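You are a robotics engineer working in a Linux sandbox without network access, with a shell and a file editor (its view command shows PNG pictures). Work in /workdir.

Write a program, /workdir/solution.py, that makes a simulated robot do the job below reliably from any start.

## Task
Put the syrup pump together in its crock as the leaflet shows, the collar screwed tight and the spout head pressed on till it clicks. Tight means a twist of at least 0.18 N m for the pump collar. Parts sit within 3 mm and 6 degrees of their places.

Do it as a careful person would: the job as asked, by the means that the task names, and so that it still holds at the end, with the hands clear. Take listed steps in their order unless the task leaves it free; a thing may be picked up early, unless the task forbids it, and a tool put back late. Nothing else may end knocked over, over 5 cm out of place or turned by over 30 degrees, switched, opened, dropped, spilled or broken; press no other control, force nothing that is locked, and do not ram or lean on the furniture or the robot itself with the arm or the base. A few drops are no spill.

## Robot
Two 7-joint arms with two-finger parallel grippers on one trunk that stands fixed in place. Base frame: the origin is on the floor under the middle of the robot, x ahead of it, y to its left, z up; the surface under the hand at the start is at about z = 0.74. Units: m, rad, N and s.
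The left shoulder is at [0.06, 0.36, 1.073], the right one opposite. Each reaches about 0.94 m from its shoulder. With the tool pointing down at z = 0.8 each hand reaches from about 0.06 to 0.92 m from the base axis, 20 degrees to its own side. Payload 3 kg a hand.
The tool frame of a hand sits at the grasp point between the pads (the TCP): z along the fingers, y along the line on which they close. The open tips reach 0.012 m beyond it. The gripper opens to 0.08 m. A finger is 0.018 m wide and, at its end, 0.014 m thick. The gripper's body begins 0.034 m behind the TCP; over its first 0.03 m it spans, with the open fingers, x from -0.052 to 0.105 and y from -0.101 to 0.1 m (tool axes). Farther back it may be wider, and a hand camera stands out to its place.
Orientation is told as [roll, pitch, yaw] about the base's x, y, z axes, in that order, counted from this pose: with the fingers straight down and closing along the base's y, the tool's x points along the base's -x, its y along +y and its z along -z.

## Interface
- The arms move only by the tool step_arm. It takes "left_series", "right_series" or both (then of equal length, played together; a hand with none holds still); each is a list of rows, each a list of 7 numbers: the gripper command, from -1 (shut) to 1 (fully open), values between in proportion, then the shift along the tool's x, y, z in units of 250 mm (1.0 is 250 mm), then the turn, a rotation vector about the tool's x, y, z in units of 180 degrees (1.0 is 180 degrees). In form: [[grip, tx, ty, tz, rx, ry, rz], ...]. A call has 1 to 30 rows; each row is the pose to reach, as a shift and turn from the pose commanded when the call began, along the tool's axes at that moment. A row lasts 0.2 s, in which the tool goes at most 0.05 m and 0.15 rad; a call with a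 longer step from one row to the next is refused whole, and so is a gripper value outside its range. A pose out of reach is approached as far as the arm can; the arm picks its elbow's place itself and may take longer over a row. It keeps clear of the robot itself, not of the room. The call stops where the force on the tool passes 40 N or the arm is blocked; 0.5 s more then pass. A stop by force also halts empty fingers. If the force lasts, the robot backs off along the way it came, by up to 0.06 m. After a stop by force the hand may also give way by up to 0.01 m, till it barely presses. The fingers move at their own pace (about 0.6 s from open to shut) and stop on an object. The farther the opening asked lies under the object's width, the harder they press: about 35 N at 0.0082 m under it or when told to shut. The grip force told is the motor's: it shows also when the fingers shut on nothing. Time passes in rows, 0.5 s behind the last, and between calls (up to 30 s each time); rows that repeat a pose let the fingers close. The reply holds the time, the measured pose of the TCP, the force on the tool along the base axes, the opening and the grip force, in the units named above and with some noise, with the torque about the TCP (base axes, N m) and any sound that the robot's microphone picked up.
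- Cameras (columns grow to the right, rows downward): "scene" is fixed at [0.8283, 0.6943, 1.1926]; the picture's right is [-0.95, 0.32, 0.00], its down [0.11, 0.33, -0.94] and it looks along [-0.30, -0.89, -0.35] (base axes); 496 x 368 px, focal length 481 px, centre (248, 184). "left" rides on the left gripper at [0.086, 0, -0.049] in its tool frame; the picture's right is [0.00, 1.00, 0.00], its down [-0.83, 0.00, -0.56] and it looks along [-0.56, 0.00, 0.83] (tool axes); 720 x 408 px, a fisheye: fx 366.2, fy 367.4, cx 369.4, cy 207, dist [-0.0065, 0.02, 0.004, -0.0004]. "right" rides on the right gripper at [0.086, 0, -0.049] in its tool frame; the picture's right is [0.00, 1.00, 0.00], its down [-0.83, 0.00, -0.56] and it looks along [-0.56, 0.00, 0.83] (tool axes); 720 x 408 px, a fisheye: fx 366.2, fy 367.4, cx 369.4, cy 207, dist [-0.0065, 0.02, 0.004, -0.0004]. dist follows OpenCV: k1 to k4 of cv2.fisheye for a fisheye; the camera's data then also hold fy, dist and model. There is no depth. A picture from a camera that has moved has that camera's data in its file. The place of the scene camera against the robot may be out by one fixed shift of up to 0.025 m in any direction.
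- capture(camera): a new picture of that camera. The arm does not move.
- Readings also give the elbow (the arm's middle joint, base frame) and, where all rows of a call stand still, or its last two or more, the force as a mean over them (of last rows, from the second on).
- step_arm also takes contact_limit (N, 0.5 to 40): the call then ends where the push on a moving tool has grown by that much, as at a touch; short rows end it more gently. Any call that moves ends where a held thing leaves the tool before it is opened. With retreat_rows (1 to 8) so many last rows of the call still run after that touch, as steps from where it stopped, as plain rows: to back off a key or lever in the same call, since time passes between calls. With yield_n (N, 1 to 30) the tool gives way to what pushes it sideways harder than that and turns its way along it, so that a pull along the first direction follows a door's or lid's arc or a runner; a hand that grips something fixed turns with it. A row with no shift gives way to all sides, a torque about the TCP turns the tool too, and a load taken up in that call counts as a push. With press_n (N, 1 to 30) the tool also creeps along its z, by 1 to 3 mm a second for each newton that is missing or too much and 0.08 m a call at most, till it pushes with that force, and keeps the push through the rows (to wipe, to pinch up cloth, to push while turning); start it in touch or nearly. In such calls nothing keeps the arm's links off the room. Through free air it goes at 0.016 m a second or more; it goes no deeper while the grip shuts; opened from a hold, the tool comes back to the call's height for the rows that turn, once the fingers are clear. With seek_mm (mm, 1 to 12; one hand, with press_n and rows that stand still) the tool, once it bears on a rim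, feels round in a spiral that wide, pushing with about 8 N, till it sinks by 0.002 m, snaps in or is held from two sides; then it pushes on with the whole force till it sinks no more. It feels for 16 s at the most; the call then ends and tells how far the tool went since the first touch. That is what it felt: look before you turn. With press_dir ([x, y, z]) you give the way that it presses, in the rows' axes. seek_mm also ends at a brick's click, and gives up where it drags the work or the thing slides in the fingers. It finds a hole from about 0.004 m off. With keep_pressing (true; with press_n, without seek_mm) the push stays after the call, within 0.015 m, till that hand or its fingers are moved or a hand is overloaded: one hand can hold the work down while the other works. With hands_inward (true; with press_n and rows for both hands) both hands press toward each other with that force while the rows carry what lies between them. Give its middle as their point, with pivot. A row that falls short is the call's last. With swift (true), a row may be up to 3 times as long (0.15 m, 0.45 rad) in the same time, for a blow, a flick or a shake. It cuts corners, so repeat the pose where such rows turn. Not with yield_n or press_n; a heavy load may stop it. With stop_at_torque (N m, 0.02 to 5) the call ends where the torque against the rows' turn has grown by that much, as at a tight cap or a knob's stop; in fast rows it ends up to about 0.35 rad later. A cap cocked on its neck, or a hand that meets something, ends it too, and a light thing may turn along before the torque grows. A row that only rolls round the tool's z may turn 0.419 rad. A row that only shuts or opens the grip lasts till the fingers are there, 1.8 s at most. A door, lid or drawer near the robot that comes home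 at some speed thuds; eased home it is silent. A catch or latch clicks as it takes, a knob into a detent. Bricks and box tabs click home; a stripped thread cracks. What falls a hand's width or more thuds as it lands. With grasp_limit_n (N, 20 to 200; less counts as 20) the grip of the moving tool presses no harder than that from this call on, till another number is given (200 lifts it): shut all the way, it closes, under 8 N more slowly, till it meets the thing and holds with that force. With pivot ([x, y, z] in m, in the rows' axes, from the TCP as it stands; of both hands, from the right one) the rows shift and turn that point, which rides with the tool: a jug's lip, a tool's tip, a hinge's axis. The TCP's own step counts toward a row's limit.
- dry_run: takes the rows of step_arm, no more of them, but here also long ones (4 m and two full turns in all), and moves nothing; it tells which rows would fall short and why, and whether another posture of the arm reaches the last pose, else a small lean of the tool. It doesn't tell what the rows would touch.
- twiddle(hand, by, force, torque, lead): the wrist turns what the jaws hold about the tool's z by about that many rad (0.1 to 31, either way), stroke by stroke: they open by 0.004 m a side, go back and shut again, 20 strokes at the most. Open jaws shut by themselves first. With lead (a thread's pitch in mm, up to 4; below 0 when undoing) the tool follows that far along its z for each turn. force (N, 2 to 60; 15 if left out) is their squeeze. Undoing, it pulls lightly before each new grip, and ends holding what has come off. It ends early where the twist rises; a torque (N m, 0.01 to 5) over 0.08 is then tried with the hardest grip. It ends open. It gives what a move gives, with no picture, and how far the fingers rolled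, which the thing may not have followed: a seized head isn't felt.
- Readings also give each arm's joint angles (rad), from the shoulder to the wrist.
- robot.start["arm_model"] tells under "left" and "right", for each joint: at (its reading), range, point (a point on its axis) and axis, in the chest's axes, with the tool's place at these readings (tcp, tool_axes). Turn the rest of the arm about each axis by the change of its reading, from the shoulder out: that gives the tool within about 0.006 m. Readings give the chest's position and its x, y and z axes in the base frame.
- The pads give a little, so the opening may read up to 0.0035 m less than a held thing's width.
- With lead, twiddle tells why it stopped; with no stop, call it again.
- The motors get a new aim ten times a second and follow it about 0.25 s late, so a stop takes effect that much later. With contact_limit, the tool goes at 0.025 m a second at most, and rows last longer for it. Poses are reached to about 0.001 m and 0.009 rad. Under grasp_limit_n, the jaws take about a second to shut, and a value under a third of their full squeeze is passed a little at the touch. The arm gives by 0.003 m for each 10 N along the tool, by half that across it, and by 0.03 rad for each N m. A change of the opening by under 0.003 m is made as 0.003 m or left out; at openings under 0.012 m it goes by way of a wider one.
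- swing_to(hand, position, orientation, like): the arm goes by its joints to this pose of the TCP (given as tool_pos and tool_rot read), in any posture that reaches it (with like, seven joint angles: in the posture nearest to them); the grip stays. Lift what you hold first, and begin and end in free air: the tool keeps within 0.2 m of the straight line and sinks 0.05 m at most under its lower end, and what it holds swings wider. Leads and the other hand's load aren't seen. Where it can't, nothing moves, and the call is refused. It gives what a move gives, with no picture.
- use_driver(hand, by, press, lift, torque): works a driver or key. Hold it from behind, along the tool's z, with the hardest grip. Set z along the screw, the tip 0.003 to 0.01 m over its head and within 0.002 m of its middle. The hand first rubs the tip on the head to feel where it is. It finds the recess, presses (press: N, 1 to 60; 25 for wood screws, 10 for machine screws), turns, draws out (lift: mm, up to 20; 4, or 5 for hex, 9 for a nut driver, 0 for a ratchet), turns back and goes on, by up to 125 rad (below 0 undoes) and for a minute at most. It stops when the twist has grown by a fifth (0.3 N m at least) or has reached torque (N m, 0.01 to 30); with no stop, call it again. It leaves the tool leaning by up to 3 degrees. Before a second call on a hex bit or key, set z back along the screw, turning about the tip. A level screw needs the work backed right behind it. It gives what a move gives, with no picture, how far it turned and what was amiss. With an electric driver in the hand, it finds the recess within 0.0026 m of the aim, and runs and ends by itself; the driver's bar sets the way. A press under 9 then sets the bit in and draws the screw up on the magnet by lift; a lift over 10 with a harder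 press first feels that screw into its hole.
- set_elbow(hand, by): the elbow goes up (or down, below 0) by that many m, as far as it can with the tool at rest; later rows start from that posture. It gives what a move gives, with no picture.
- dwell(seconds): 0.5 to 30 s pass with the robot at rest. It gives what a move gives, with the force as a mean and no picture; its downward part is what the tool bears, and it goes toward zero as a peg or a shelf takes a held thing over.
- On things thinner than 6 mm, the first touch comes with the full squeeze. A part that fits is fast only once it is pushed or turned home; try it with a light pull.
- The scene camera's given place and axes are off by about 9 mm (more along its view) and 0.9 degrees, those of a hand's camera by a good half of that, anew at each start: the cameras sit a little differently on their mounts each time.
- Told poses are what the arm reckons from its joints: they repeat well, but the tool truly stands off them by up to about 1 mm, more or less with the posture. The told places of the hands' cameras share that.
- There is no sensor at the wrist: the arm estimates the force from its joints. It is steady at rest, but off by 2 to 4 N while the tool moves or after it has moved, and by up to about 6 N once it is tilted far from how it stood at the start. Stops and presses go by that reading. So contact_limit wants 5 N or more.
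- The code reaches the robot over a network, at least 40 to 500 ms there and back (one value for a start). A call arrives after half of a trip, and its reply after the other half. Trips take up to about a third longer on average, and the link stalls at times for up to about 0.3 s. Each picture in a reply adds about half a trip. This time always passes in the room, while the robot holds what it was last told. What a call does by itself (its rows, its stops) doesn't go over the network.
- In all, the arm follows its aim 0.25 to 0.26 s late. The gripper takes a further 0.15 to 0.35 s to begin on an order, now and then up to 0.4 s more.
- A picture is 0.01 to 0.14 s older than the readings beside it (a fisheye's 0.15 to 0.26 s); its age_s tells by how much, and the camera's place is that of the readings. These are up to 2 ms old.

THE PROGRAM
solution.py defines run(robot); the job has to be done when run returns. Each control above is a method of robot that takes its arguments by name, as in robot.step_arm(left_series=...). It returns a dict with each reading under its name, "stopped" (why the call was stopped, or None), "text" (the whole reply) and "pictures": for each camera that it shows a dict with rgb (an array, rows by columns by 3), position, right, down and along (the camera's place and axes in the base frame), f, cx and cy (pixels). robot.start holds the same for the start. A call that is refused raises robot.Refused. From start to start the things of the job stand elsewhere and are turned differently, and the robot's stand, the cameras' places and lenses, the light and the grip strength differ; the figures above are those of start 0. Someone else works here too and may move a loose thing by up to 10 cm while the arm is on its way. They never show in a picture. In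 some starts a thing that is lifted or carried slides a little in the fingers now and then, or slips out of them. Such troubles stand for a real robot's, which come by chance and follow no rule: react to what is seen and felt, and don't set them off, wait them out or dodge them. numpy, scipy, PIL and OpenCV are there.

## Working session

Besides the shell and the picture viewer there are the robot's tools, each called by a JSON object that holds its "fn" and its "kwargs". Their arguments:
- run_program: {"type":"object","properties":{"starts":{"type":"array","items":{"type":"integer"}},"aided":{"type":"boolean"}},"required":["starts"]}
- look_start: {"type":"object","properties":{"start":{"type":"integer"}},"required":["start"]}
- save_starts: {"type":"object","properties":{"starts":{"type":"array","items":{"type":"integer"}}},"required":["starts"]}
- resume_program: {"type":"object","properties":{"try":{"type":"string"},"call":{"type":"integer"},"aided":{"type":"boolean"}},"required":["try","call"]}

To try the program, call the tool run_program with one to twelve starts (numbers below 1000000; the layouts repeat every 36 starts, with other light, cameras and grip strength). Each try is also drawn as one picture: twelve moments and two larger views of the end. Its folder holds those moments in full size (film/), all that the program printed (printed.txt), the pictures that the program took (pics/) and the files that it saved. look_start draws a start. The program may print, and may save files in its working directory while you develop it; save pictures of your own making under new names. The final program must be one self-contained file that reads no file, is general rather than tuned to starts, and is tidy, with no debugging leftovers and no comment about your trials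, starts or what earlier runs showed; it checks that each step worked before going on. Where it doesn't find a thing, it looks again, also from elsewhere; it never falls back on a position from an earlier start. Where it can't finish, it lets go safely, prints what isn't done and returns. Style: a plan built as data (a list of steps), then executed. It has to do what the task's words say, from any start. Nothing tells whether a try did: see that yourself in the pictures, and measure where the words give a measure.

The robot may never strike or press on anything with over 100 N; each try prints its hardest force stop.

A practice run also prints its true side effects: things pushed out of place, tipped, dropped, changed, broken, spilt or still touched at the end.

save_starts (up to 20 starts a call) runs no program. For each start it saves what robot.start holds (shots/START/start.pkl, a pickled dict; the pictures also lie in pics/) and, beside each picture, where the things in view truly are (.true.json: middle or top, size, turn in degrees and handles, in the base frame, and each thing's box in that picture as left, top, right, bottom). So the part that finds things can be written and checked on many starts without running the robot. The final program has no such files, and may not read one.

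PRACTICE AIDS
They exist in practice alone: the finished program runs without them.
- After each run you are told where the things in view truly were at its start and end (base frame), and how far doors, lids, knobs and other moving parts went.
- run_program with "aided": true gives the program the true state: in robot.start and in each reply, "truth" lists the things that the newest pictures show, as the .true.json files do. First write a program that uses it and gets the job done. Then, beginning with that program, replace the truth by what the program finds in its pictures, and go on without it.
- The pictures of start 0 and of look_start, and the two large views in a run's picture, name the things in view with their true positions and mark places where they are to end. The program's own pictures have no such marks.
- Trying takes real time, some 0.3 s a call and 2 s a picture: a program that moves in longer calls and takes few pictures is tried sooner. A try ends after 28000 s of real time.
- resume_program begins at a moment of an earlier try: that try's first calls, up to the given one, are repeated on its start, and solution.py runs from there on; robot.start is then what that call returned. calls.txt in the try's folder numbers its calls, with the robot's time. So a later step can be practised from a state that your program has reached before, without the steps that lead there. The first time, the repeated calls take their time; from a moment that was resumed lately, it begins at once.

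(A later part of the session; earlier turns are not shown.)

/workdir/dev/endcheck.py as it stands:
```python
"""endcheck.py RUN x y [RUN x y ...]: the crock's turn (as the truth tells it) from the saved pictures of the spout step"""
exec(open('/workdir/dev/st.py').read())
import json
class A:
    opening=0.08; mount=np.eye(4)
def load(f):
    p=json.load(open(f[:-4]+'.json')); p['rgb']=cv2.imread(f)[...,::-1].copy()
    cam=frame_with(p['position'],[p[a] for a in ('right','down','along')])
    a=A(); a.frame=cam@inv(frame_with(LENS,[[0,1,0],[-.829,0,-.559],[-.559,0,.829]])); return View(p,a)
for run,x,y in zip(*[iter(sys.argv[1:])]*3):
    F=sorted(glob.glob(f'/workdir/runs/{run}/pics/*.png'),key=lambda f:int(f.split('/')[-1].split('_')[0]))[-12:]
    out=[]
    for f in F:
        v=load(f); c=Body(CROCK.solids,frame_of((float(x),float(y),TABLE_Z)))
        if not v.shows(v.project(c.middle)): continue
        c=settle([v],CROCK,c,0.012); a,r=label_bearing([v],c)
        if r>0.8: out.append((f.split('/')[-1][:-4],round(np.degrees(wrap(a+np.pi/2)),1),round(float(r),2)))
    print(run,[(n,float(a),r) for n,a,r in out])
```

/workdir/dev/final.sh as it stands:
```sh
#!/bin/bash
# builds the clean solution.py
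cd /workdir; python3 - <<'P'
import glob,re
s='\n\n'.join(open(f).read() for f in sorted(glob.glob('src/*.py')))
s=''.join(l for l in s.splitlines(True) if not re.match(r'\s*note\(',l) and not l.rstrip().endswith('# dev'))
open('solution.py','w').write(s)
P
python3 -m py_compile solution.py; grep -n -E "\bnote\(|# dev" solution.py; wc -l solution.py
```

```bash
cd /workdir; cat src/80_job.py
```

```text
# ---------------------------------------------------------------- the job

PATIENCE = 16  # how many mishaps it takes to give up; a search in vain counts as four
NUDGES = np.vstack([np.zeros(3), circle(6)[[0, 2, 4, 1, 3, 5]]])
TIGHT_TORQUE = 0.4  # well over the 0.18 N m asked for, as the arm feels a twist only roughly


def seen_in_hand(view, body):
    """The held body where the view shows it: it may have slid or tipped between the fingers."""
    def fitted(guess):
        held = inv(view.hand) @ guess.frame
        spread = np.array([0.0002, 0.0001, 0.0001, 0.002, 0.003])
        return fit_edges([view], lambda n: body.at(view.hand @ frame_of(n[:3], (*n[3:], 0)) @ held), spread, (5, 3, 2, 2))

    near, near_share = fitted(body)
    far, far_share = fitted(slide_to_edges([view], body.moved(-0.012 * UP), [UP], 0.013))
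    note("in hand", near_share, (near.foot - body.foot) * 1e3, np.degrees(difference(body.frame, near.frame)[1]), far_share, (far.foot - body.foot) * 1e3)
    return far if far_share > max(0.35, near_share + 0.1) else near


def sits_right(seat, part, above=0.0):
    """Whether the part is in its place, or on its axis and up to so far above it."""
    shift = part.top - part.at(seat).top
    return norm(shift - np.clip(shift[2], 0, above) * UP) < 0.0027 and part.tilt < 0.09


class Job:
    def __init__(self, robot):
        self.link = Link(robot)
        self.scene = Scene(self.link)
        self.mishaps = Trouble, robot.Refused
        self.to_do = list(PLAN)
        self.calibrated = False
        self.carried = None  # the grasp on a part that may still be put back
        self.failed = []  # the tool frames in which the present part couldn't be taken
        self.slides = {CROCK: 2, BLOCK: 2}  # how many tries at sliding each are left

    def hover(self, grasp):
        """Brings the open hand over the place where it is to grip, and returns that place."""
        taking = grasp.start @ inv(grasp.held)
        self.scene.swing(grasp.arm, taking, grasp.taking_posture)
        grasp.arm.jaws(grasp.step.gape)
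        grasp.arm.go(raised(taking, HOVER))
        return taking

    def slide(self, kind, grasp):
        """Grips a heavy thing, lifts it just clear of the table, and shifts it to the grasp's end."""
        self.slides[kind] -= 1
        arm, taking, end = grasp.arm, self.hover(grasp), grasp.end @ inv(grasp.held)
        arm.reach(taking)
        arm.jaws(0, 4, grasp_limit_n=grasp.step.squeeze)
        self.check_hold(grasp)
        self.slides[kind] = 0
        for goal in (taking, end):
            arm.go(raised(goal, 0.011), step=0.002)
            note("slide", arm.read("wrist_force"), truth=(kind, None))
        arm.move(end, step=0.002)
        arm.let_go(grasp.step.gape)

    def make_room(self, step, cost):
        """Slides the crock or the block aside if that makes the step's grasp cost less than this. Returns whether it did."""
        scene, options = self.scene, []
        for kind in (CROCK, *scene.stands):
            for ways, after in scene.ways_to_make_room(kind) if self.slides.get(kind) else []:
                grasp = after.grasp_for(step, self.failed)
                slide = grasp and grasp.cost < cost and scene.choose([ways], scene.obstacles(kind))
                note("room", kind.name, ways.ends[0][:3, 3] - ways.starts[0][:3, 3], grasp and grasp.cost, slide and slide.cost)
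                if slide and slide.crowding < GRAZING:
                    options.append((grasp.cost + 0.3 * slide.cost, kind, slide, after))
        if options:
            _, kind, slide, after = min(options, key=lambda option: option[0])
            self.slide(kind, slide)
            scene.crock, scene.stands, self.failed = after.crock, after.stands, []
        return bool(options)

    def approach(self, grasp):
        """Brings the hand close over the part, looking on the way where it is now. Returns the place to grip it."""
        scene, kind, arm = self.scene, grasp.step.kind, grasp.arm
        scene.loose[kind] = scene.loose[kind].at(grasp.start)
        self.failed.append(self.hover(grasp))
        arm.reach(raised(scene.confirm(arm, kind) @ inv(grasp.held), 0.035))
        taking = scene.confirm(arm, kind) @ inv(grasp.held)
        arm.creep(raised(taking, 0.035))
        return taking

    def tip_up(self, grasp):
        """Presses on the seal's rim where it overhangs the post's shoulder and draws it outward, which raises its far side."""
        arm, end = grasp.arm, self.approach(grasp)
        start = end @ frame_of((0.0077 * np.sign(end[2, 0]), 0, 0))
        arm.reach(raised(start, 0.006))
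        arm.follow(np.vstack([line(arm.frame, start, 0.0015), [start], line(start, end, 0.0015)]))
        note("stroke", arm.read("wrist_force"), (arm.frame - end)[:3, 3] * 1e3, truth=(SEAL, None))
        arm.go(raised(end, 0.04), step=0.003)

    def take(self, grasp):
        scene, step, arm = self.scene, grasp.step, grasp.arm
        kind = step.kind
        arm.reach(self.approach(grasp))
        part = scene.loose.pop(kind)
        arm.jaws(0, 4, grasp_limit_n=step.squeeze)
        self.check_hold(grasp)
        if step.finish != "lay aside" and kind is not SEAL:
            was = part  # dev
            part = settle([scene.look(arm)], kind, part, 0.002)
            note("gripped", kind.name, (part.foot - was.foot) @ arm.frame[:3, :3] * 1e3, truth=(kind, part))
        grasp.start, grasp.held = part.frame, inv(arm.frame) @ part.frame
        self.carried = grasp
        self.failed.pop()

    def check_hold(self, grasp):
        grasp.arm.hold(3)
        note("holds", grasp.step.kind.name, grasp.arm.opening, truth=(grasp.step.kind, None))
        if not grasp.step.widths[0] <= grasp.arm.opening <= grasp.step.widths[1]:
            raise Trouble(f"the fingers don't hold the {grasp.step.kind.name}")

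    def wipe_off(self, arm):
        """Lets go of the seal's wall at the table and wipes it flat there, till it is seen not to cling to a finger."""
        down = raised(arm.frame, 0.0025 - headroom(arm.frame, hand_boxes(0)))
        for _ in range(3):
            arm.feel(down, 0.001, 8)
            arm.jaws(BY_WALL.gape, 3)
            for goal in [arm.frame @ frame_of((0, aside, 0)) for aside in (0.015, -0.015, 0)]:
                arm.move(goal, step=0.004, contact_limit=8)
            arm.go(raised(arm.frame, 0.05), step=0.005)
            if self.scene.lies_below(arm, SEAL):
                break

    def release(self, grasp):
        self.carried = None
        if grasp.step.kind is SEAL and grasp.arm.opening < BY_WALL.widths[1]:
            self.wipe_off(grasp.arm)
        else:
            grasp.arm.let_go(grasp.step.gape)

    def carry(self, grasp, goal, posture):
        """Carries the held part to over this frame of it."""
        load = Body(grasp.step.kind.solids, grasp.held).surface()
        grasp.arm.go(raised(grasp.arm.frame, 0.02), step=0.003)
        self.scene.carry_over(grasp.arm, load, goal @ inv(grasp.held), posture)

    def put_down(self, grasp, goal, posture):
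        """Sets the held part down in this frame of it, and lets go."""
        arm, down = grasp.arm, goal @ inv(grasp.held)
        if norm(arm.frame[:3, 3] - down[:3, 3]) > 0.025:
            self.carry(grasp, raised(goal, 0.06), posture)
            arm.go(raised(down, 0.04))
        arm.feel(down, 0.001)
        self.release(grasp)

    def aim(self, step, grasp, within):
        """Looks at the crock and the held part, and returns the tool frame that brings the part to its seat."""
        view = self.scene.look(grasp.arm)
        part = Body(step.kind.solids, view.hand @ grasp.held)
        if step.kind is not SEAL:  # which is squashed out of shape
            part = seen_in_hand(view, part)
            grasp.held = inv(view.hand) @ part.frame
        note("held", step.kind.name, truth=(step.kind, part))
        if len(self.scene.crock.outline(view, (part,))[0]) > 60:
            self.scene.track_crock([view], within, (part,))
        return frame_of(self.scene.seat(step)[:3, 3] - grasp.end[:3, 3]) @ grasp.end @ inv(grasp.held)

    def lower(self, step, grasp):
        """Brings the held part over its seat and lowers it in, feeling for the way where it catches."""
        scene, arm, how = self.scene, grasp.arm, grasp.step
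        entry = scene.crock.surface()[:, 2].max() - scene.seat(step)[2, 3]
        self.carry(grasp, raised(grasp.end, entry + 0.025 - how.short), grasp.putting_posture)
        self.check_hold(grasp)
        home = self.aim(step, grasp, 0.008)
        beyond = 0 if how.finish == "drop in" else 0.004
        for reach in (0.0013, 0.0026):
            arm.go(raised(home, entry + 0.02))
            home = self.aim(step, grasp, 0.004)
            for nudge in reach * NUDGES:
                goal = frame_of(nudge) @ home
                arm.creep(raised(goal, min(arm.frame[2, 3] - home[2, 3], entry) + 0.004))
                left = arm.feel(raised(goal, how.short - beyond), beyond + 0.0015, how.push) - beyond
                note("lowered", step.kind.name, left * 1e3, (arm.frame - home)[:2, 3] * 1e3, truth=(step.kind, None))
                self.check_hold(grasp)
                if left < how.play:
                    self.carried = None
                    return
        raise Trouble(f"the {step.kind.name} doesn't go in")

    def click_on(self, arm):
        for force in (10, 20, 25, 30, 30):
            reply = arm.press(force, 10)
            note("press", force, arm.frame[:3, 3], reply.get("heard"))
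            if reply.get("heard"):
                return
        raise Trouble("the spout head doesn't click")

    def place(self, step):
        """Brings the part from the table to its seat, by way of a free spot if it has to be set up first."""
        scene, kind = self.scene, step.kind
        if kind is SPOUT:
            scene.read_label()
        for _ in range(6):
            if kind not in scene.loose:
                raise Lost(f"the {kind.name} is not to be seen")
            grasp = scene.grasp_for(step, self.failed)
            if grasp and grasp.crowding > GRAZING and self.make_room(step, grasp.cost - 1):
                raise Trouble(f"room had to be made at the {kind.name}")
            if not grasp or grasp.crowding > HITTING:
                raise Trouble(f"the {kind.name} is out of reach")
            note("grasp", kind.name, grasp.step.finish, grasp.arm.side, grasp.cost, grasp.crowding, *[np.degrees(np.arccos(min(1, -(f @ inv(grasp.held))[2, 2]))) for f in (grasp.start, grasp.end)])
            if grasp.step is TIP_UP:
                self.tip_up(grasp)
            elif grasp.step.finish == "lay aside":
                self.take(grasp)
                self.put_down(grasp, grasp.end, grasp.putting_posture)
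            else:
                self.take(grasp)
                self.lower(step, grasp)
                if step.finish == "click on":
                    self.click_on(grasp.arm)
                self.release(grasp)
                return
            scene.examine(kind, Body(kind.solids, grasp.end))
        raise Trouble(f"the {kind.name} can't be got ready")

    def reach_over(self, step, tips, width):
        """Brings an upright hand over the seated part. Returns its arm and the frame with the fingertips at this height on the part."""
        scene = self.scene
        arm = scene.nearest_arm(scene.crock.foot)

        def frame():
            return hand_frame(scene.seat(step)[:3, 3] + (tips + 0.012) * UP, arm.facing(scene.crock.foot))

        view = scene.look_from(arm, raised(frame(), 0.035))
        scene.track_crock([view], 0.008, (Body(step.kind.solids, scene.seat(step)),))
        arm.jaws(width)
        arm.creep(raised(frame(), 0.02))
        return arm, frame()

    def centre(self, step):
        """Closes the jaws to the seal's width just over the neck's rim, from two sides in turn, which nudges it into its recess."""
        arm, rim = self.reach_over(step, 0.004, step.gape)
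        for turn in (-np.pi / 4, np.pi / 4):
            around = rim @ frame_of(turn=turn * UP)
            arm.go(raised(around, 0.015))
            if arm.feel(around) < 0.003:
                arm.creep(around)
                arm.jaws(0.04, 3)
                arm.jaws(step.gape, 3)
            arm.go(raised(around, 0.02))

    def push_home(self, step):
        arm, flange = self.reach_over(step, 0.112, 0.03)
        arm.feel(raised(flange, -0.004))
        arm.press(15)
        note("pushed", (arm.frame - flange)[2, 3] * 1e3, truth=(step.kind, None))
        arm.go(raised(flange, 0.04))

    def is_tight(self, arm):
        """Twists what is between the jaws slowly, while pressing the crock onto the table so that it doesn't turn along."""
        arm.jaws(0, 4, grasp_limit_n=200)
        for rows in (30, 20):
            arm.press(28)
            stroke = [(np.zeros(3), 0.02 * (row + 1) * UP) for row in range(rows)]
            stopped = arm.play(stroke, press_n=28, stop_at_torque=TIGHT_TORQUE)["stopped"]
            note("tight", stopped, arm.read("moment"), truth=(COLLAR, None))
            if "torque" not in (stopped or ""):
                return False
        return True

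    def screw_tight(self, step, part):
        above = part.foot[2] - self.scene.seat(step)[2, 3]
        arm, grip = self.reach_over(step, above + step.tips, step.gape)
        arm.reach(grip)
        for _ in range(18):
            arm.creep(grip)
            reply = self.link.call("twiddle", hand=arm.side, by=3.0, force=30, torque=0.08, lead=3)
            note("twiddle", reply["fingers rolled"], reply["stopped"], arm.frame[:3, 3], truth=(COLLAR, None))
            sunk = 0.003 * reply["fingers rolled"] / (2 * np.pi)
            grip, above = raised(grip, -np.clip(above, 0, sunk)), above - sunk
            if reply["stopped"]:
                if self.is_tight(arm):
                    arm.let_go(step.gape)
                    return
                arm.move(raised(arm.frame, 0.001))
                arm.jaws(step.gape, 3)
        raise Trouble("the collar doesn't get tight")

    def turn_by_cap(self, step, angle):
        """Turns the spout head on its stem, holding it above its tube."""
        arm, grip = self.reach_over(step, 0.0245, step.gape)
        start, end = (grip @ frame_of(turn=half * UP) for half in (angle / 2, -angle / 2))
        arm.go(raised(start, 0.02))
        arm.reach(start)
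        arm.jaws(0, 4, grasp_limit_n=step.squeeze)
        arm.move(end, stop_at_torque=TIGHT_TORQUE)
        arm.let_go(step.gape)

    def fit(self, step, part):
        """Does a step of the plan; part is given if it is on its seat already."""
        scene = self.scene
        if not part:
            self.place(step)
        if step.finish == "centre":
            self.centre(step)
        if step.finish == "push home":
            self.push_home(step)
        if step.finish == "screw tight":
            part = part or scene.on_seat(step)
            if not part or not sits_right(scene.seat(step), part, step.short + 0.001):
                raise Trouble("the collar doesn't sit on the neck")
            self.screw_tight(step, part)
        part = scene.on_seat(step)
        if not part or not sits_right(scene.seat(step), part):
            raise Trouble(f"the {step.kind.name} is not in its place")
        off_label = difference(part.frame, scene.seat(step))[1][2]
        if step.kind is SPOUT and abs(off_label) > 0.07:
            self.turn_by_cap(step, off_label)
            raise Trouble("the spout head had to be turned to the label")
        if step.finish != "drop in":
            scene.join(step.kind, part)

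    def free_hands(self):
        """Sets down what a hand still holds, and takes the hands away."""
        grasp, self.carried = self.carried, None
        try:
            if grasp:
                grasp.arm.hold(3)
            if grasp and grasp.arm.opening > 0.002:
                aside = grasp.step.finish == "lay aside"
                self.put_down(grasp, *((grasp.end, grasp.putting_posture) if aside else (grasp.start, grasp.taking_posture)))
        except self.mishaps as mishap:
            print(f"Setting down failed: {mishap}.")
        for arm in sorted(self.scene.arms, key=lambda arm: (arm.frame[2, 3] > TRAVEL_Z - 0.03, -abs(arm.frame[1, 3]))):
            if arm.frame[2, 3] < TRAVEL_Z - 0.03:
                arm.let_go(arm.opening + (0.016 if arm.grip == -1 else 0))
            arm.park()

    def first_look(self):
        scene = self.scene
        scene.find_crock()
        scene.survey([step.kind for step in PLAN], [view for arm in scene.arms[::-1] for view in scene.calibrate(arm)])
        self.calibrated = True

    def locate(self, step, views):
        """Returns the step's part if it is on its seat; if it is found elsewhere, it waits as loose."""
        scene = self.scene
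        part = scene.on_seat(step)
        if part and sits_right(scene.seat(step), part, step.short + 0.001 if step.finish in ("push home", "screw tight") else 0):
            scene.loose.pop(step.kind, None)
            return part
        if part:
            scene.loose[step.kind] = part
        elif not scene.track_down(step.kind, views):
            scene.track_down(step.kind, [view for arm in scene.arms for view in scene.sweep(arm, WIDE_SWEEP)])
        return None

    def look_again(self):
        """Finds everything anew after a mishap, which may have undone the step before. Returns the next part if it is on its seat."""
        scene, step, done = self.scene, self.to_do[0], PLAN[:-len(self.to_do)]
        scene.find_crock()
        views = [view for arm in scene.arms[::-1] for view in scene.sweep(arm)]
        scene.survey([step.kind for step in self.to_do], views)
        part = self.locate(step, views)
        if done and done[-1].finish != "drop in" and step.kind in scene.loose and scene.loose[step.kind].foot[2] < TABLE_Z + 0.03:
            scene.take_off(done[-1].kind)
            before = self.locate(done[-1], views)
            if before:
                scene.join(done[-1].kind, before)
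            else:
                self.to_do.insert(0, done[-1])
        return part

    def work(self):
        patience = PATIENCE
        while self.to_do and patience > 0:
            try:
                self.free_hands()
                part = self.look_again() if self.calibrated else self.first_look()
                while self.to_do:
                    self.fit(self.to_do[0], part)
                    self.to_do, self.failed, part = self.to_do[1:], [], None
            except self.mishaps as mishap:
                note("TROUBLE", mishap, truth=(self.to_do[0].kind, None))
                print(f"Mishap at the {self.to_do[0].kind.name}: {str(mishap).split(';')[0]}.")
                patience -= 4 if isinstance(mishap, Lost) else 1
        self.free_hands()


def run(robot):
    job = Job(robot)
    try:
        job.work()
    except job.mishaps as mishap:
        print(f"Stopped: {mishap}.")
    if job.to_do:
        print(f"Not done: {', '.join(step.kind.name for step in job.to_do)}.")
    else:
        print("The pump is put together, the collar is tight and the spout head has clicked.")
```

```bash
cd /workdir; cut -c1-220 runs/092_start3036/log.txt | tail -90
```

```text
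[671|1064|v96] in hand 0.5915 [-0.0, 0.3, 0.0] [-0.1, -0.1, -0.0] 0.6048 [0.25, 0.172, 0.9735]
[671|1064|v96] held plunger
[671|1064|v96] crock 0.706 [-0.2, -0.1, 0.0]
[675|1069|v96]   stop step_arm stopped in row 7 (left hand): the force on the tool changed by as much as was asked; the commanded pose now li None [0.6378, 0.0009, 0.9415] [-0.3, 2.4, -2.3] 0.012
[676|1073|v96]   stop step_arm stopped in row 18 (left hand): the force on the tool changed by as much as was asked; the commanded pose now l None [0.6376, 0.0016, 0.9093] [0.4, 2.0, -1.6] 0.012
[676|1073|v96] lowered plunger -0.2897 [-0.1, 0.7]
[677|1075|v96] holds plunger 0.012
[691|1099|v98] crock 0.7993 [-0.0, -0.1, 0.0]
[691|1099|v98] on seat plunger 0.7093 [0.1, 0.1, 0.9] [-0.1, 0.1, -0.0]
[691|1099|v98] STEP collar False
[691|1099|v98] grasp collar screw tight right 0.6686 0.0008505 0 0
[698|1115|v99] confirm collar 0.7738 [0.5278, -0.0999, 0.74]
[704|1125|v100] confirm collar 0.6949 [0.5278, -0.1, 0.74]
[713|1137|v100] holds collar 0.0536
[715|1138|v101] gripped collar [-0.6, -0.3, -0.0]
[716|1140|v101] carry 0.9831 0.9831 18
[718|1147|v101] holds collar 0.0536
[720|1148|v102] in hand 0.4491 [0.1, 0.1, -0.0] [-0.0, 0.0, 0.0] 0.471 [0.2, 0.1, 0.1]
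[720|1148|v102] held collar
[720|1148|v102] crock 0.736 [-0.6, -0.3, 0.0]
[723|1150|v103] in hand 0.5164 [0.1, 0.1, -0.0] [-0.0, 0.0, 0.0] 0.3762 [0.5116, 0.2064, 0.8981]
[723|1150|v103] held collar
[723|1150|v103] crock 0.7558 [0.1, 0.1, 0.0]
[727|1159|v103]   stop step_arm stopped in row 30 (right hand): the force on the tool changed by as much as was asked; the commanded pose now  None [0.6367, 0.0007, 0.9049] [-4.8, -3.2, 2.1] 0.0536
[727|1159|v103] lowered collar 0.1014 [-0.4, -0.4]
[728|1160|v103] holds collar 0.0536
[743|1187|v105] crock 0.7634 [1.2, 1.2, 0.0]
[743|1187|v105] on seat collar 0.761 [-0.1, -0.2, 8.9] [-0.0, -0.1, -0.0]
[748|1196|v106] crock 0.697 [-0.1, -0.4, 0.0]
[760|1218|v106] twiddle 3.002 None [0.6368, 0.0015, 0.905]
[762|1242|v106] twiddle 3.002 None [0.6376, 0.0014, 0.9024]
[766|1268|v106] twiddle 3.002 None [0.6363, 0.0012, 0.9014]
[769|1293|v106] twiddle 3.002 None [0.6373, 0.0014, 0.9]
[771|1308|v106] twiddle 3.002 None [0.6373, 0.0013, 0.8987]
[773|1325|v106] twiddle 3.002 None [0.6374, 0.0017, 0.8973]
[775|1336|v106]   stop twiddle the force on the tool passed its limit at 54 N (the readings are from after the stop); the commanded pose is n None [0.6352, 0.0013, 0.899] [-5.7, 5.5, 5.0] 0.0536
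[775|1336|v106] twiddle 0.716 the force on the tool passed its limit at 54 N (the readings are from after the stop); the commanded pose is now the measured one [0.6352, 0.0013, 0.899]
[778|1349|v106] tight None [-0.0, -0.1, 0.2]
[784|1368|v106]   stop twiddle the twist at the wrist rose to the torque asked for None [0.6432, 0.0036, 0.8965] [1.0, 0.6, -1.1] 0.0672
[784|1368|v106] twiddle 0.035 the twist at the wrist rose to the torque asked for [0.6432, 0.0036, 0.8965]
[787|1376|v106]   stop step_arm stopped in row 8 (left hand): the torque grew by the amount asked; the commanded pose is now the measured one None [0.6435, 0.0028, 0.895] [-3.4, 1.1, 1.5] 0.0532
[787|1376|v106] tight stopped in row 8 (left hand): the torque grew by the amount asked; the commanded pose is now the measured one [-0.0, -0.0, -0.1]
[789|1379|v106]   stop step_arm stopped in row 3 (left hand): the torque grew by the amount asked; the commanded pose is now the measured one None [0.6439, 0.0027, 0.895] [-3.1, 2.6, 1.5] 0.0532
[789|1379|v106] tight stopped in row 3 (left hand): the torque grew by the amount asked; the commanded pose is now the measured one [-0.2, 0.0, -0.1]
[803|1402|v108] crock 0.6348 [5.6, 4.4, 0.0]
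[803|1402|v108] on seat collar 0.7685 [-0.0, -0.1, -0.1] [-0.1, 0.3, -0.0]
[803|1402|v108] STEP portion ring False
[803|1402|v108] grasp portion ring set down left 1.501 6.736e-06 0 0
[809|1421|v109] confirm portion ring 0.8934 [0.5394, 0.1087, 0.74]
[813|1429|v110] confirm portion ring 0.8241 [0.5391, 0.1088, 0.74]
[822|1441|v110] holds portion ring 0.0248
[824|1442|v111] gripped portion ring [-0.7, 0.7, -0.0]
[825|1444|v111] carry 0.9699 0.9699 24
[827|1452|v111] holds portion ring 0.0248
[829|1453|v112] in hand 0.1379 [0.3, -0.2, -0.1] [-0.0, 0.1, 0.0] 0.5543 [0.0, 0.0, -1.4]
[829|1453|v112] held portion ring
[829|1453|v112] crock 0.7638 [-0.4, 0.2, 0.0]
[832|1455|v113] in hand 0.4393 [-0.1, 0.1, 0.1] [-0.0, 0.0, 0.0] 0.4239 [-0.1, 0.1, 0.2]
[832|1455|v113] held portion ring
[832|1455|v113] crock 0.7414 [0.2, 0.1, 0.0]
[836|1463|v113]   stop step_arm stopped in row 24 (left hand): the force on the tool changed by as much as was asked; the commanded pose now l None [0.6438, 0.0049, 0.9088] [0.2, 2.6, -2.0] 0.0248
[836|1463|v113] lowered portion ring 1.268 [0.2, -0.5]
[837|1464|v113] holds portion ring 0.0248
[851|1489|v115] crock 0.7693 [0.0, -0.4, 0.0]
[851|1489|v115] on seat portion ring 0.6703 [-1.4, -0.5, 0.3] [1.2, 0.5, -0.0]
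[851|1489|v115] STEP spout head False
[856|1495|v116] crock 0.783 [0.0, 0.5, 0.0]
[856|1495|v116] label 120.5 0.9518
[856|1495|v116] grasp spout head click on left 1.496 0.4235 0 0
[862|1508|v117] confirm spout head 0.7117 [0.5581, -0.1735, 0.74]
[868|1518|v118] confirm spout head 0.69 [0.5582, -0.1735, 0.74]
[877|1530|v118] holds spout head 0.0348
[879|1530|v119] gripped spout head [-1.0, 0.3, 0.0]
[880|1533|v119] carry 0.977 0.977 12
[882|1538|v119] holds spout head 0.0348
[884|1539|v120] in hand 0.487 [0.1, -0.0, 0.1] [0.0, -0.1, -0.0] 0.3868 [-0.4635, 0.1738, 0.818]
[884|1539|v120] held spout head
[884|1539|v120] crock 0.7614 [0.2, -0.4, 0.0]
[887|1541|v121] in hand 0.4652 [-0.2, 0.1, -0.1] [0.0, 0.0, -0.0] 0.4554 [-0.3, 0.1, 0.1]
[887|1541|v121] held spout head
[887|1541|v121] crock 0.7661 [-0.0, 0.1, 0.0]
[891|1546|v121]   stop step_arm stopped in row 7 (left hand): the force on the tool changed by as much as was asked; the commanded pose now li None [0.6423, 0.0062, 0.9479] [1.4, 1.0, -2.7] 0.0344
[891|1546|v121] lowered spout head -0.07276 [-0.1, 0.2]
[892|1548|v121] holds spout head 0.0344
[893|1550|v121] press 10 [0.6429, 0.0052, 0.9451] None
[894|1552|v121] press 20 [0.6436, 0.0051, 0.9435] None
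[895|1555|v121]   stop step_arm None snap [0.6437, 0.0046, 0.939] [-2.1, 2.8, 24.5] 0.0344
[895|1555|v121] press 25 [0.6437, 0.0046, 0.939] snap
[909|1575|v123] crock 0.7997 [-0.0, 0.1, 0.0]
[909|1575|v123] on seat spout head 0.6519 [-0.7, -0.3, 0.5] [0.4, 0.3, 0.5]
```

```bash
cd /workdir; dev/final.sh; cp solution.py final_v2.py; grep -n -i -E "start ?[0-9]|trial|debug|truth|open\(|pickle|imwrite" solution.py | head
```

```text
1947 solution.py
683:        def misses(trial):
684:            frame = arrange(trial * spread).frame
```

{"fn": "run_program", "kwargs": {"starts": [4036,4038,4043,4045,4049,4050]}}

```text
start 4036: the program ran to its end; ended at 1909 s after 952 calls; force stops 0; side effects: none; picture: runs/093_start4036/film.png
truly, at the start (base frame, m): neck seal middle [0.489, 0.115, 0.759], turned -79.0 degrees; pump barrel middle [0.47, 0.351, 0.796], turned 50.0 degrees; valve ball middle [0.524, -0.119, 0.748], turned -144.0 degrees; pump spring middle [0.581, -0.089, 0.765], turned 151.0 degrees; pump plunger middle [0.411, 0.086, 0.779], turned -30.0 degrees; portion ring middle [0.451, -0.214, 0.747], turned -31.0 degrees; pump collar middle [0.428, 0.009, 0.752], turned -13.0 degrees; spout head middle [0.544, -0.242, 0.755], turned -88.0 degrees; drying block middle [0.57, 0.205, 0.765], turned -90.0 degrees; valve rest middle [0.483, 0.146, 0.75], turned -79.0 degrees; syrup crock middle [0.55, 0.0, 0.809], turned -90.0 degrees; teal muesli card middle [0.412, 0.515, 0.771], turned -90.0 degrees; hopper seal middle [0.508, 0.516, 0.747], turned -90.0 degrees; orange granola card middle [0.368, 0.515, 0.771], turned -90.0 degrees; card holder middle [0.39, 0.515, 0.751], turned -90.0 degrees
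truly, at the end (base frame, m): neck seal middle [0.523, -0.022, 0.879], turned -11.0 degrees; pump barrel middle [0.523, -0.021, 0.829], turned -1.0 degrees; pump plunger middle [0.523, -0.022, 0.89], turned 15.0 degrees; portion ring middle [0.523, -0.022, 0.899], turned 180.0 degrees; pump collar middle [0.524, -0.022, 0.879], turned -4.0 degrees; spout head middle [0.496, -0.02, 0.932], turned -93.0 degrees; orange granola card middle [0.368, 0.515, 0.771], turned -90.0 degrees; card holder middle [0.39, 0.515, 0.751], turned -90.0 degrees; wheel housing middle [0.508, 0.608, 0.77], turned -90.0 degrees; wheel knob middle [0.4, 0.628, 0.75], turned -90.0 degrees; hopper seal middle [0.508, 0.516, 0.747], turned -90.0 degrees; paddle wheel middle [0.399, 0.71, 0.759], turned -90.0 degrees; clear hopper middle [0.622, 0.685, 0.792], turned -90.0 degrees; hopper lid middle [0.626, 0.558, 0.754], turned -90.0 degrees
Mishap at the neck seal: room had to be made at the neck seal.
Mishap at the barrel: the left arm stopped: stopped in row 4 (left hand): the held thing left the tool.
The pump is put together, the collar is tight and the spout head has clicked.

start 4038: the program ran to its end; ended at 1391 s after 708 calls; force stops 0; side effects: none; picture: runs/093_start4038/film.png
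truly, at the start (base frame, m): neck seal middle [0.536, 0.135, 0.759], turned -127.0 degrees; pump barrel middle [0.739, -0.029, 0.796], turned 139.0 degrees; valve ball middle [0.608, 0.213, 0.748], turned 8.0 degrees; pump spring middle [0.409, -0.109, 0.765], turned -159.0 degrees; pump plunger middle [0.65, 0.137, 0.779], turned -170.0 degrees; portion ring middle [0.608, -0.183, 0.747], turned 168.0 degrees; pump collar middle [0.468, 0.048, 0.752], turned 167.0 degrees; spout head middle [0.457, -0.062, 0.755], turned 61.0 degrees; syrup crock middle [0.601, -0.035, 0.809], turned -135.0 degrees; syrup pump leaflet middle [0.875, -0.19, 0.873], turned -135.0 degrees; valve rest middle [0.555, 0.161, 0.75], turned -127.0 degrees; drying block middle [0.76, 0.095, 0.765], turned -135.0 degrees
truly, at the end (base frame, m): pump plunger middle [0.601, -0.035, 0.89], turned 174.0 degrees; portion ring middle [0.601, -0.035, 0.899], turned 167.0 degrees; pump collar middle [0.601, -0.036, 0.879], turned 100.0 degrees; spout head middle [0.581, -0.016, 0.932], turned -135.0 degrees
The pump is put together, the collar is tight and the spout head has clicked.

start 4043: the program ran to its end; ended at 1348 s after 703 calls; force stops 0; side effects: none; picture: runs/093_start4043/film.png
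truly, at the start (base frame, m): neck seal middle [0.552, 0.03, 0.759], turned -120.0 degrees; pump barrel middle [0.744, 0.281, 0.796], turned -80.0 degrees; valve ball middle [0.493, 0.186, 0.748], turned -55.0 degrees; pump spring middle [0.579, 0.251, 0.765], turned 97.0 degrees; pump plunger middle [0.547, -0.06, 0.779], turned -84.0 degrees; portion ring middle [0.452, 0.065, 0.747], turned -145.0 degrees; pump collar middle [0.465, -0.169, 0.752], turned 163.0 degrees; spout head middle [0.53, -0.338, 0.755], turned 81.0 degrees; syrup crock middle [0.65, -0.1, 0.809], turned -90.0 degrees; teal muesli card middle [0.512, 0.415, 0.771], turned -90.0 degrees; drying block middle [0.67, 0.105, 0.765], turned -90.0 degrees; hopper seal middle [0.608, 0.416, 0.747], turned -90.0 degrees; syrup pump leaflet middle [0.924, -0.182, 0.873], turned -80.0 degrees; orange granola card middle [0.468, 0.415, 0.771], turned -90.0 degrees; wheel housing middle [0.608, 0.508, 0.77], turned -90.0 degrees; card holder middle [0.49, 0.415, 0.751], turned -90.0 degrees
truly, at the end (base frame, m): pump barrel middle [0.651, -0.096, 0.829], turned 108.0 degrees; pump spring middle [0.65, -0.097, 0.825], turned 0.0 degrees; pump plunger middle [0.651, -0.097, 0.89], turned 147.0 degrees; portion ring middle [0.651, -0.097, 0.899], turned -159.0 degrees; pump collar middle [0.65, -0.097, 0.879], turned -145.0 degrees; spout head middle [0.623, -0.095, 0.933], turned -94.0 degrees; orange granola card middle [0.468, 0.415, 0.771], turned -90.0 degrees; teal muesli card middle [0.512, 0.415, 0.771], turned -90.0 degrees; wheel knob middle [0.5, 0.528, 0.75], turned -90.0 degrees; card holder middle [0.49, 0.415, 0.751], turned -90.0 degrees; wheel housing middle [0.608, 0.508, 0.77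], turned -90.0 degrees; dispenser chute middle [0.608, 0.6, 0.758], turned -90.0 degrees; hopper seal middle [0.608, 0.416, 0.747], turned -90.0 degrees
The pump is put together, the collar is tight and the spout head has clicked.

start 4045: the program ran to its end; ended at 1411 s after 722 calls; force stops 0; side effects: none; picture: runs/093_start4045/film.png
truly, at the start (base frame, m): neck seal middle [0.68, 0.051, 0.759], turned -134.0 degrees; pump barrel middle [0.899, 0.033, 0.796], turned -90.0 degrees; valve ball middle [0.771, 0.128, 0.748], turned 147.0 degrees; pump spring middle [0.917, 0.119, 0.765], turned -153.0 degrees; pump plunger middle [0.571, 0.162, 0.779], turned 52.0 degrees; portion ring middle [0.615, 0.092, 0.747], turned -42.0 degrees; pump collar middle [0.488, -0.035, 0.752], turned 154.0 degrees; spout head middle [0.468, -0.134, 0.755], turned -137.0 degrees; syrup crock middle [0.636, -0.071, 0.809], turned -135.0 degrees; valve rest middle [0.703, 0.074, 0.75], turned -134.0 degrees; syrup pump leaflet middle [0.81, -0.316, 0.873], turned -131.0 degrees; drying block middle [0.795, 0.06, 0.765], turned -135.0 degrees
truly, at the end (base frame, m): pump plunger middle [0.637, -0.07, 0.89], turned -114.0 degrees; portion ring middle [0.637, -0.07, 0.899], turned 150.0 degrees; pump collar middle [0.637, -0.071, 0.879], turned 55.0 degrees; spout head middle [0.617, -0.051, 0.932], turned -134.0 degrees
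The pump is put together, the collar is tight and the spout head has clicked.

start 4049: the program ran to its end; ended at 1315 s after 707 calls; force stops 0; side effects: none; picture: runs/093_start4049/film.png
truly, at the start (base frame, m): neck seal middle [0.447, 0.12, 0.759], turned -106.0 degrees; pump barrel middle [0.411, 0.017, 0.796], turned -2.0 degrees; valve ball middle [0.468, -0.078, 0.748], turned 65.0 degrees; pump spring middle [0.556, 0.184, 0.765], turned 153.0 degrees; pump plunger middle [0.553, 0.266, 0.779], turned -140.0 degrees; portion ring middle [0.416, -0.11, 0.747], turned -108.0 degrees; pump collar middle [0.691, -0.276, 0.752], turned -62.0 degrees; spout head middle [0.52, -0.298, 0.755], turned -25.0 degrees; drying block middle [0.62, 0.155, 0.765], turned -90.0 degrees; syrup crock middle [0.6, -0.05, 0.809], turned -90.0 degrees; hopper seal middle [0.558, 0.466, 0.747], turned -90.0 degrees; valve rest middle [0.455, 0.15, 0.75], turned -106.0 degrees; teal muesli card middle [0.462, 0.465, 0.771], turned -90.0 degrees; hopper lid middle [0.676, 0.508, 0.754], turned -90.0 degrees; orange granola card middle [0.418, 0.465, 0.771], turned -90.0 degrees; wheel housing middle [0.558, 0.558, 0.77], turned -90.0 degrees
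truly, at the end (base frame, m): pump barrel middle [0.601, -0.045, 0.829], turned -116.0 degrees; pump spring middle [0.602, -0.045, 0.825], turned 83.0 degrees; pump plunger middle [0.601, -0.044, 0.89], turned 67.0 degrees; portion ring middle [0.601, -0.044, 0.899], turned -108.0 degrees; pump collar middle [0.6, -0.044, 0.879], turned -76.0 degrees; spout head middle [0.573, -0.041, 0.932], turned -96.0 degrees; orange granola card middle [0.418, 0.465, 0.771], turned -90.0 degrees; teal muesli card middle [0.462, 0.465, 0.771], turned -90.0 degrees; card holder middle [0.44, 0.465, 0.751], turned -90.0 degrees; wheel knob middle [0.45, 0.578, 0.75], turned -90.0 degrees; wheel housing middle [0.558, 0.558, 0.77], turned -90.0 degrees; paddle wheel middle [0.449, 0.66, 0.759], turned -90.0 degrees; hopper seal middle [0.558, 0.466, 0.747], turned -90.0 degrees; dispenser chute middle [0.558, 0.65, 0.758], turned -90.0 degrees
The pump is put together, the collar is tight and the spout head has clicked.

start 4050: the program ran to its end; ended at 1373 s after 715 calls; force stops 0; side effects: none; picture: runs/093_start4050/film.png
truly, at the start (base frame, m): neck seal middle [0.696, 0.069, 0.759], turned -139.0 degrees; pump barrel middle [0.768, 0.199, 0.796], turned 179.0 degrees; valve ball middle [0.581, -0.005, 0.748], turned 73.0 degrees; pump spring middle [0.66, 0.172, 0.765], turned 157.0 degrees; pump plunger middle [0.722, -0.196, 0.779], turned -90.0 degrees; portion ring middle [0.429, -0.26, 0.747], turned -172.0 degrees; pump collar middle [0.608, -0.283, 0.752], turned 2.0 degrees; spout head middle [0.346, -0.179, 0.755], turned -49.0 degrees; valve rest middle [0.72, 0.091, 0.75], turned -139.0 degrees; drying block middle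 [0.76, 0.025, 0.765], turned -135.0 degrees; syrup pump leaflet middle [0.81, -0.314, 0.873], turned -132.0 degrees; syrup crock middle [0.601, -0.106, 0.809], turned -135.0 degrees; teal muesli card middle [0.868, 0.356, 0.771], turned -135.0 degrees; orange granola card middle [0.837, 0.387, 0.771], turned -135.0 degrees; card holder middle [0.852, 0.371, 0.751], turned -135.0 degrees; hopper seal middle [0.936, 0.288, 0.747], turned -135.0 degrees
truly, at the end (base frame, m): pump plunger middle [0.602, -0.105, 0.89], turned 78.0 degrees; portion ring middle [0.602, -0.105, 0.899], turned 7.0 degrees; pump collar middle [0.601, -0.106, 0.879], turned 166.0 degrees; spout head middle [0.582, -0.085, 0.933], turned -135.0 degrees
The pump is put together, the collar is tight and the spout head has clicked.
```

```bash
cd /workdir; timeout 550 python3 dev/endcheck.py 093_start4036 .523 -.022 093_start4038 .601 -.035 093_start4043 .651 -.097 093_start4045 .637 -.070 093_start4049 .601 -.044 093_start4050 .602 -.105
```

```text
093_start4036 [('960_right', -92.0, 0.95)]
093_start4038 [('711_left', -134.5, 0.99)]
093_start4043 [('704_right', -93.0, 0.99)]
093_start4045 [('725_left', -134.0, 0.99)]
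093_start4049 [('709_right', -96.0, 0.92)]
093_start4050 [('723_left', -134.0, 0.97)]
```

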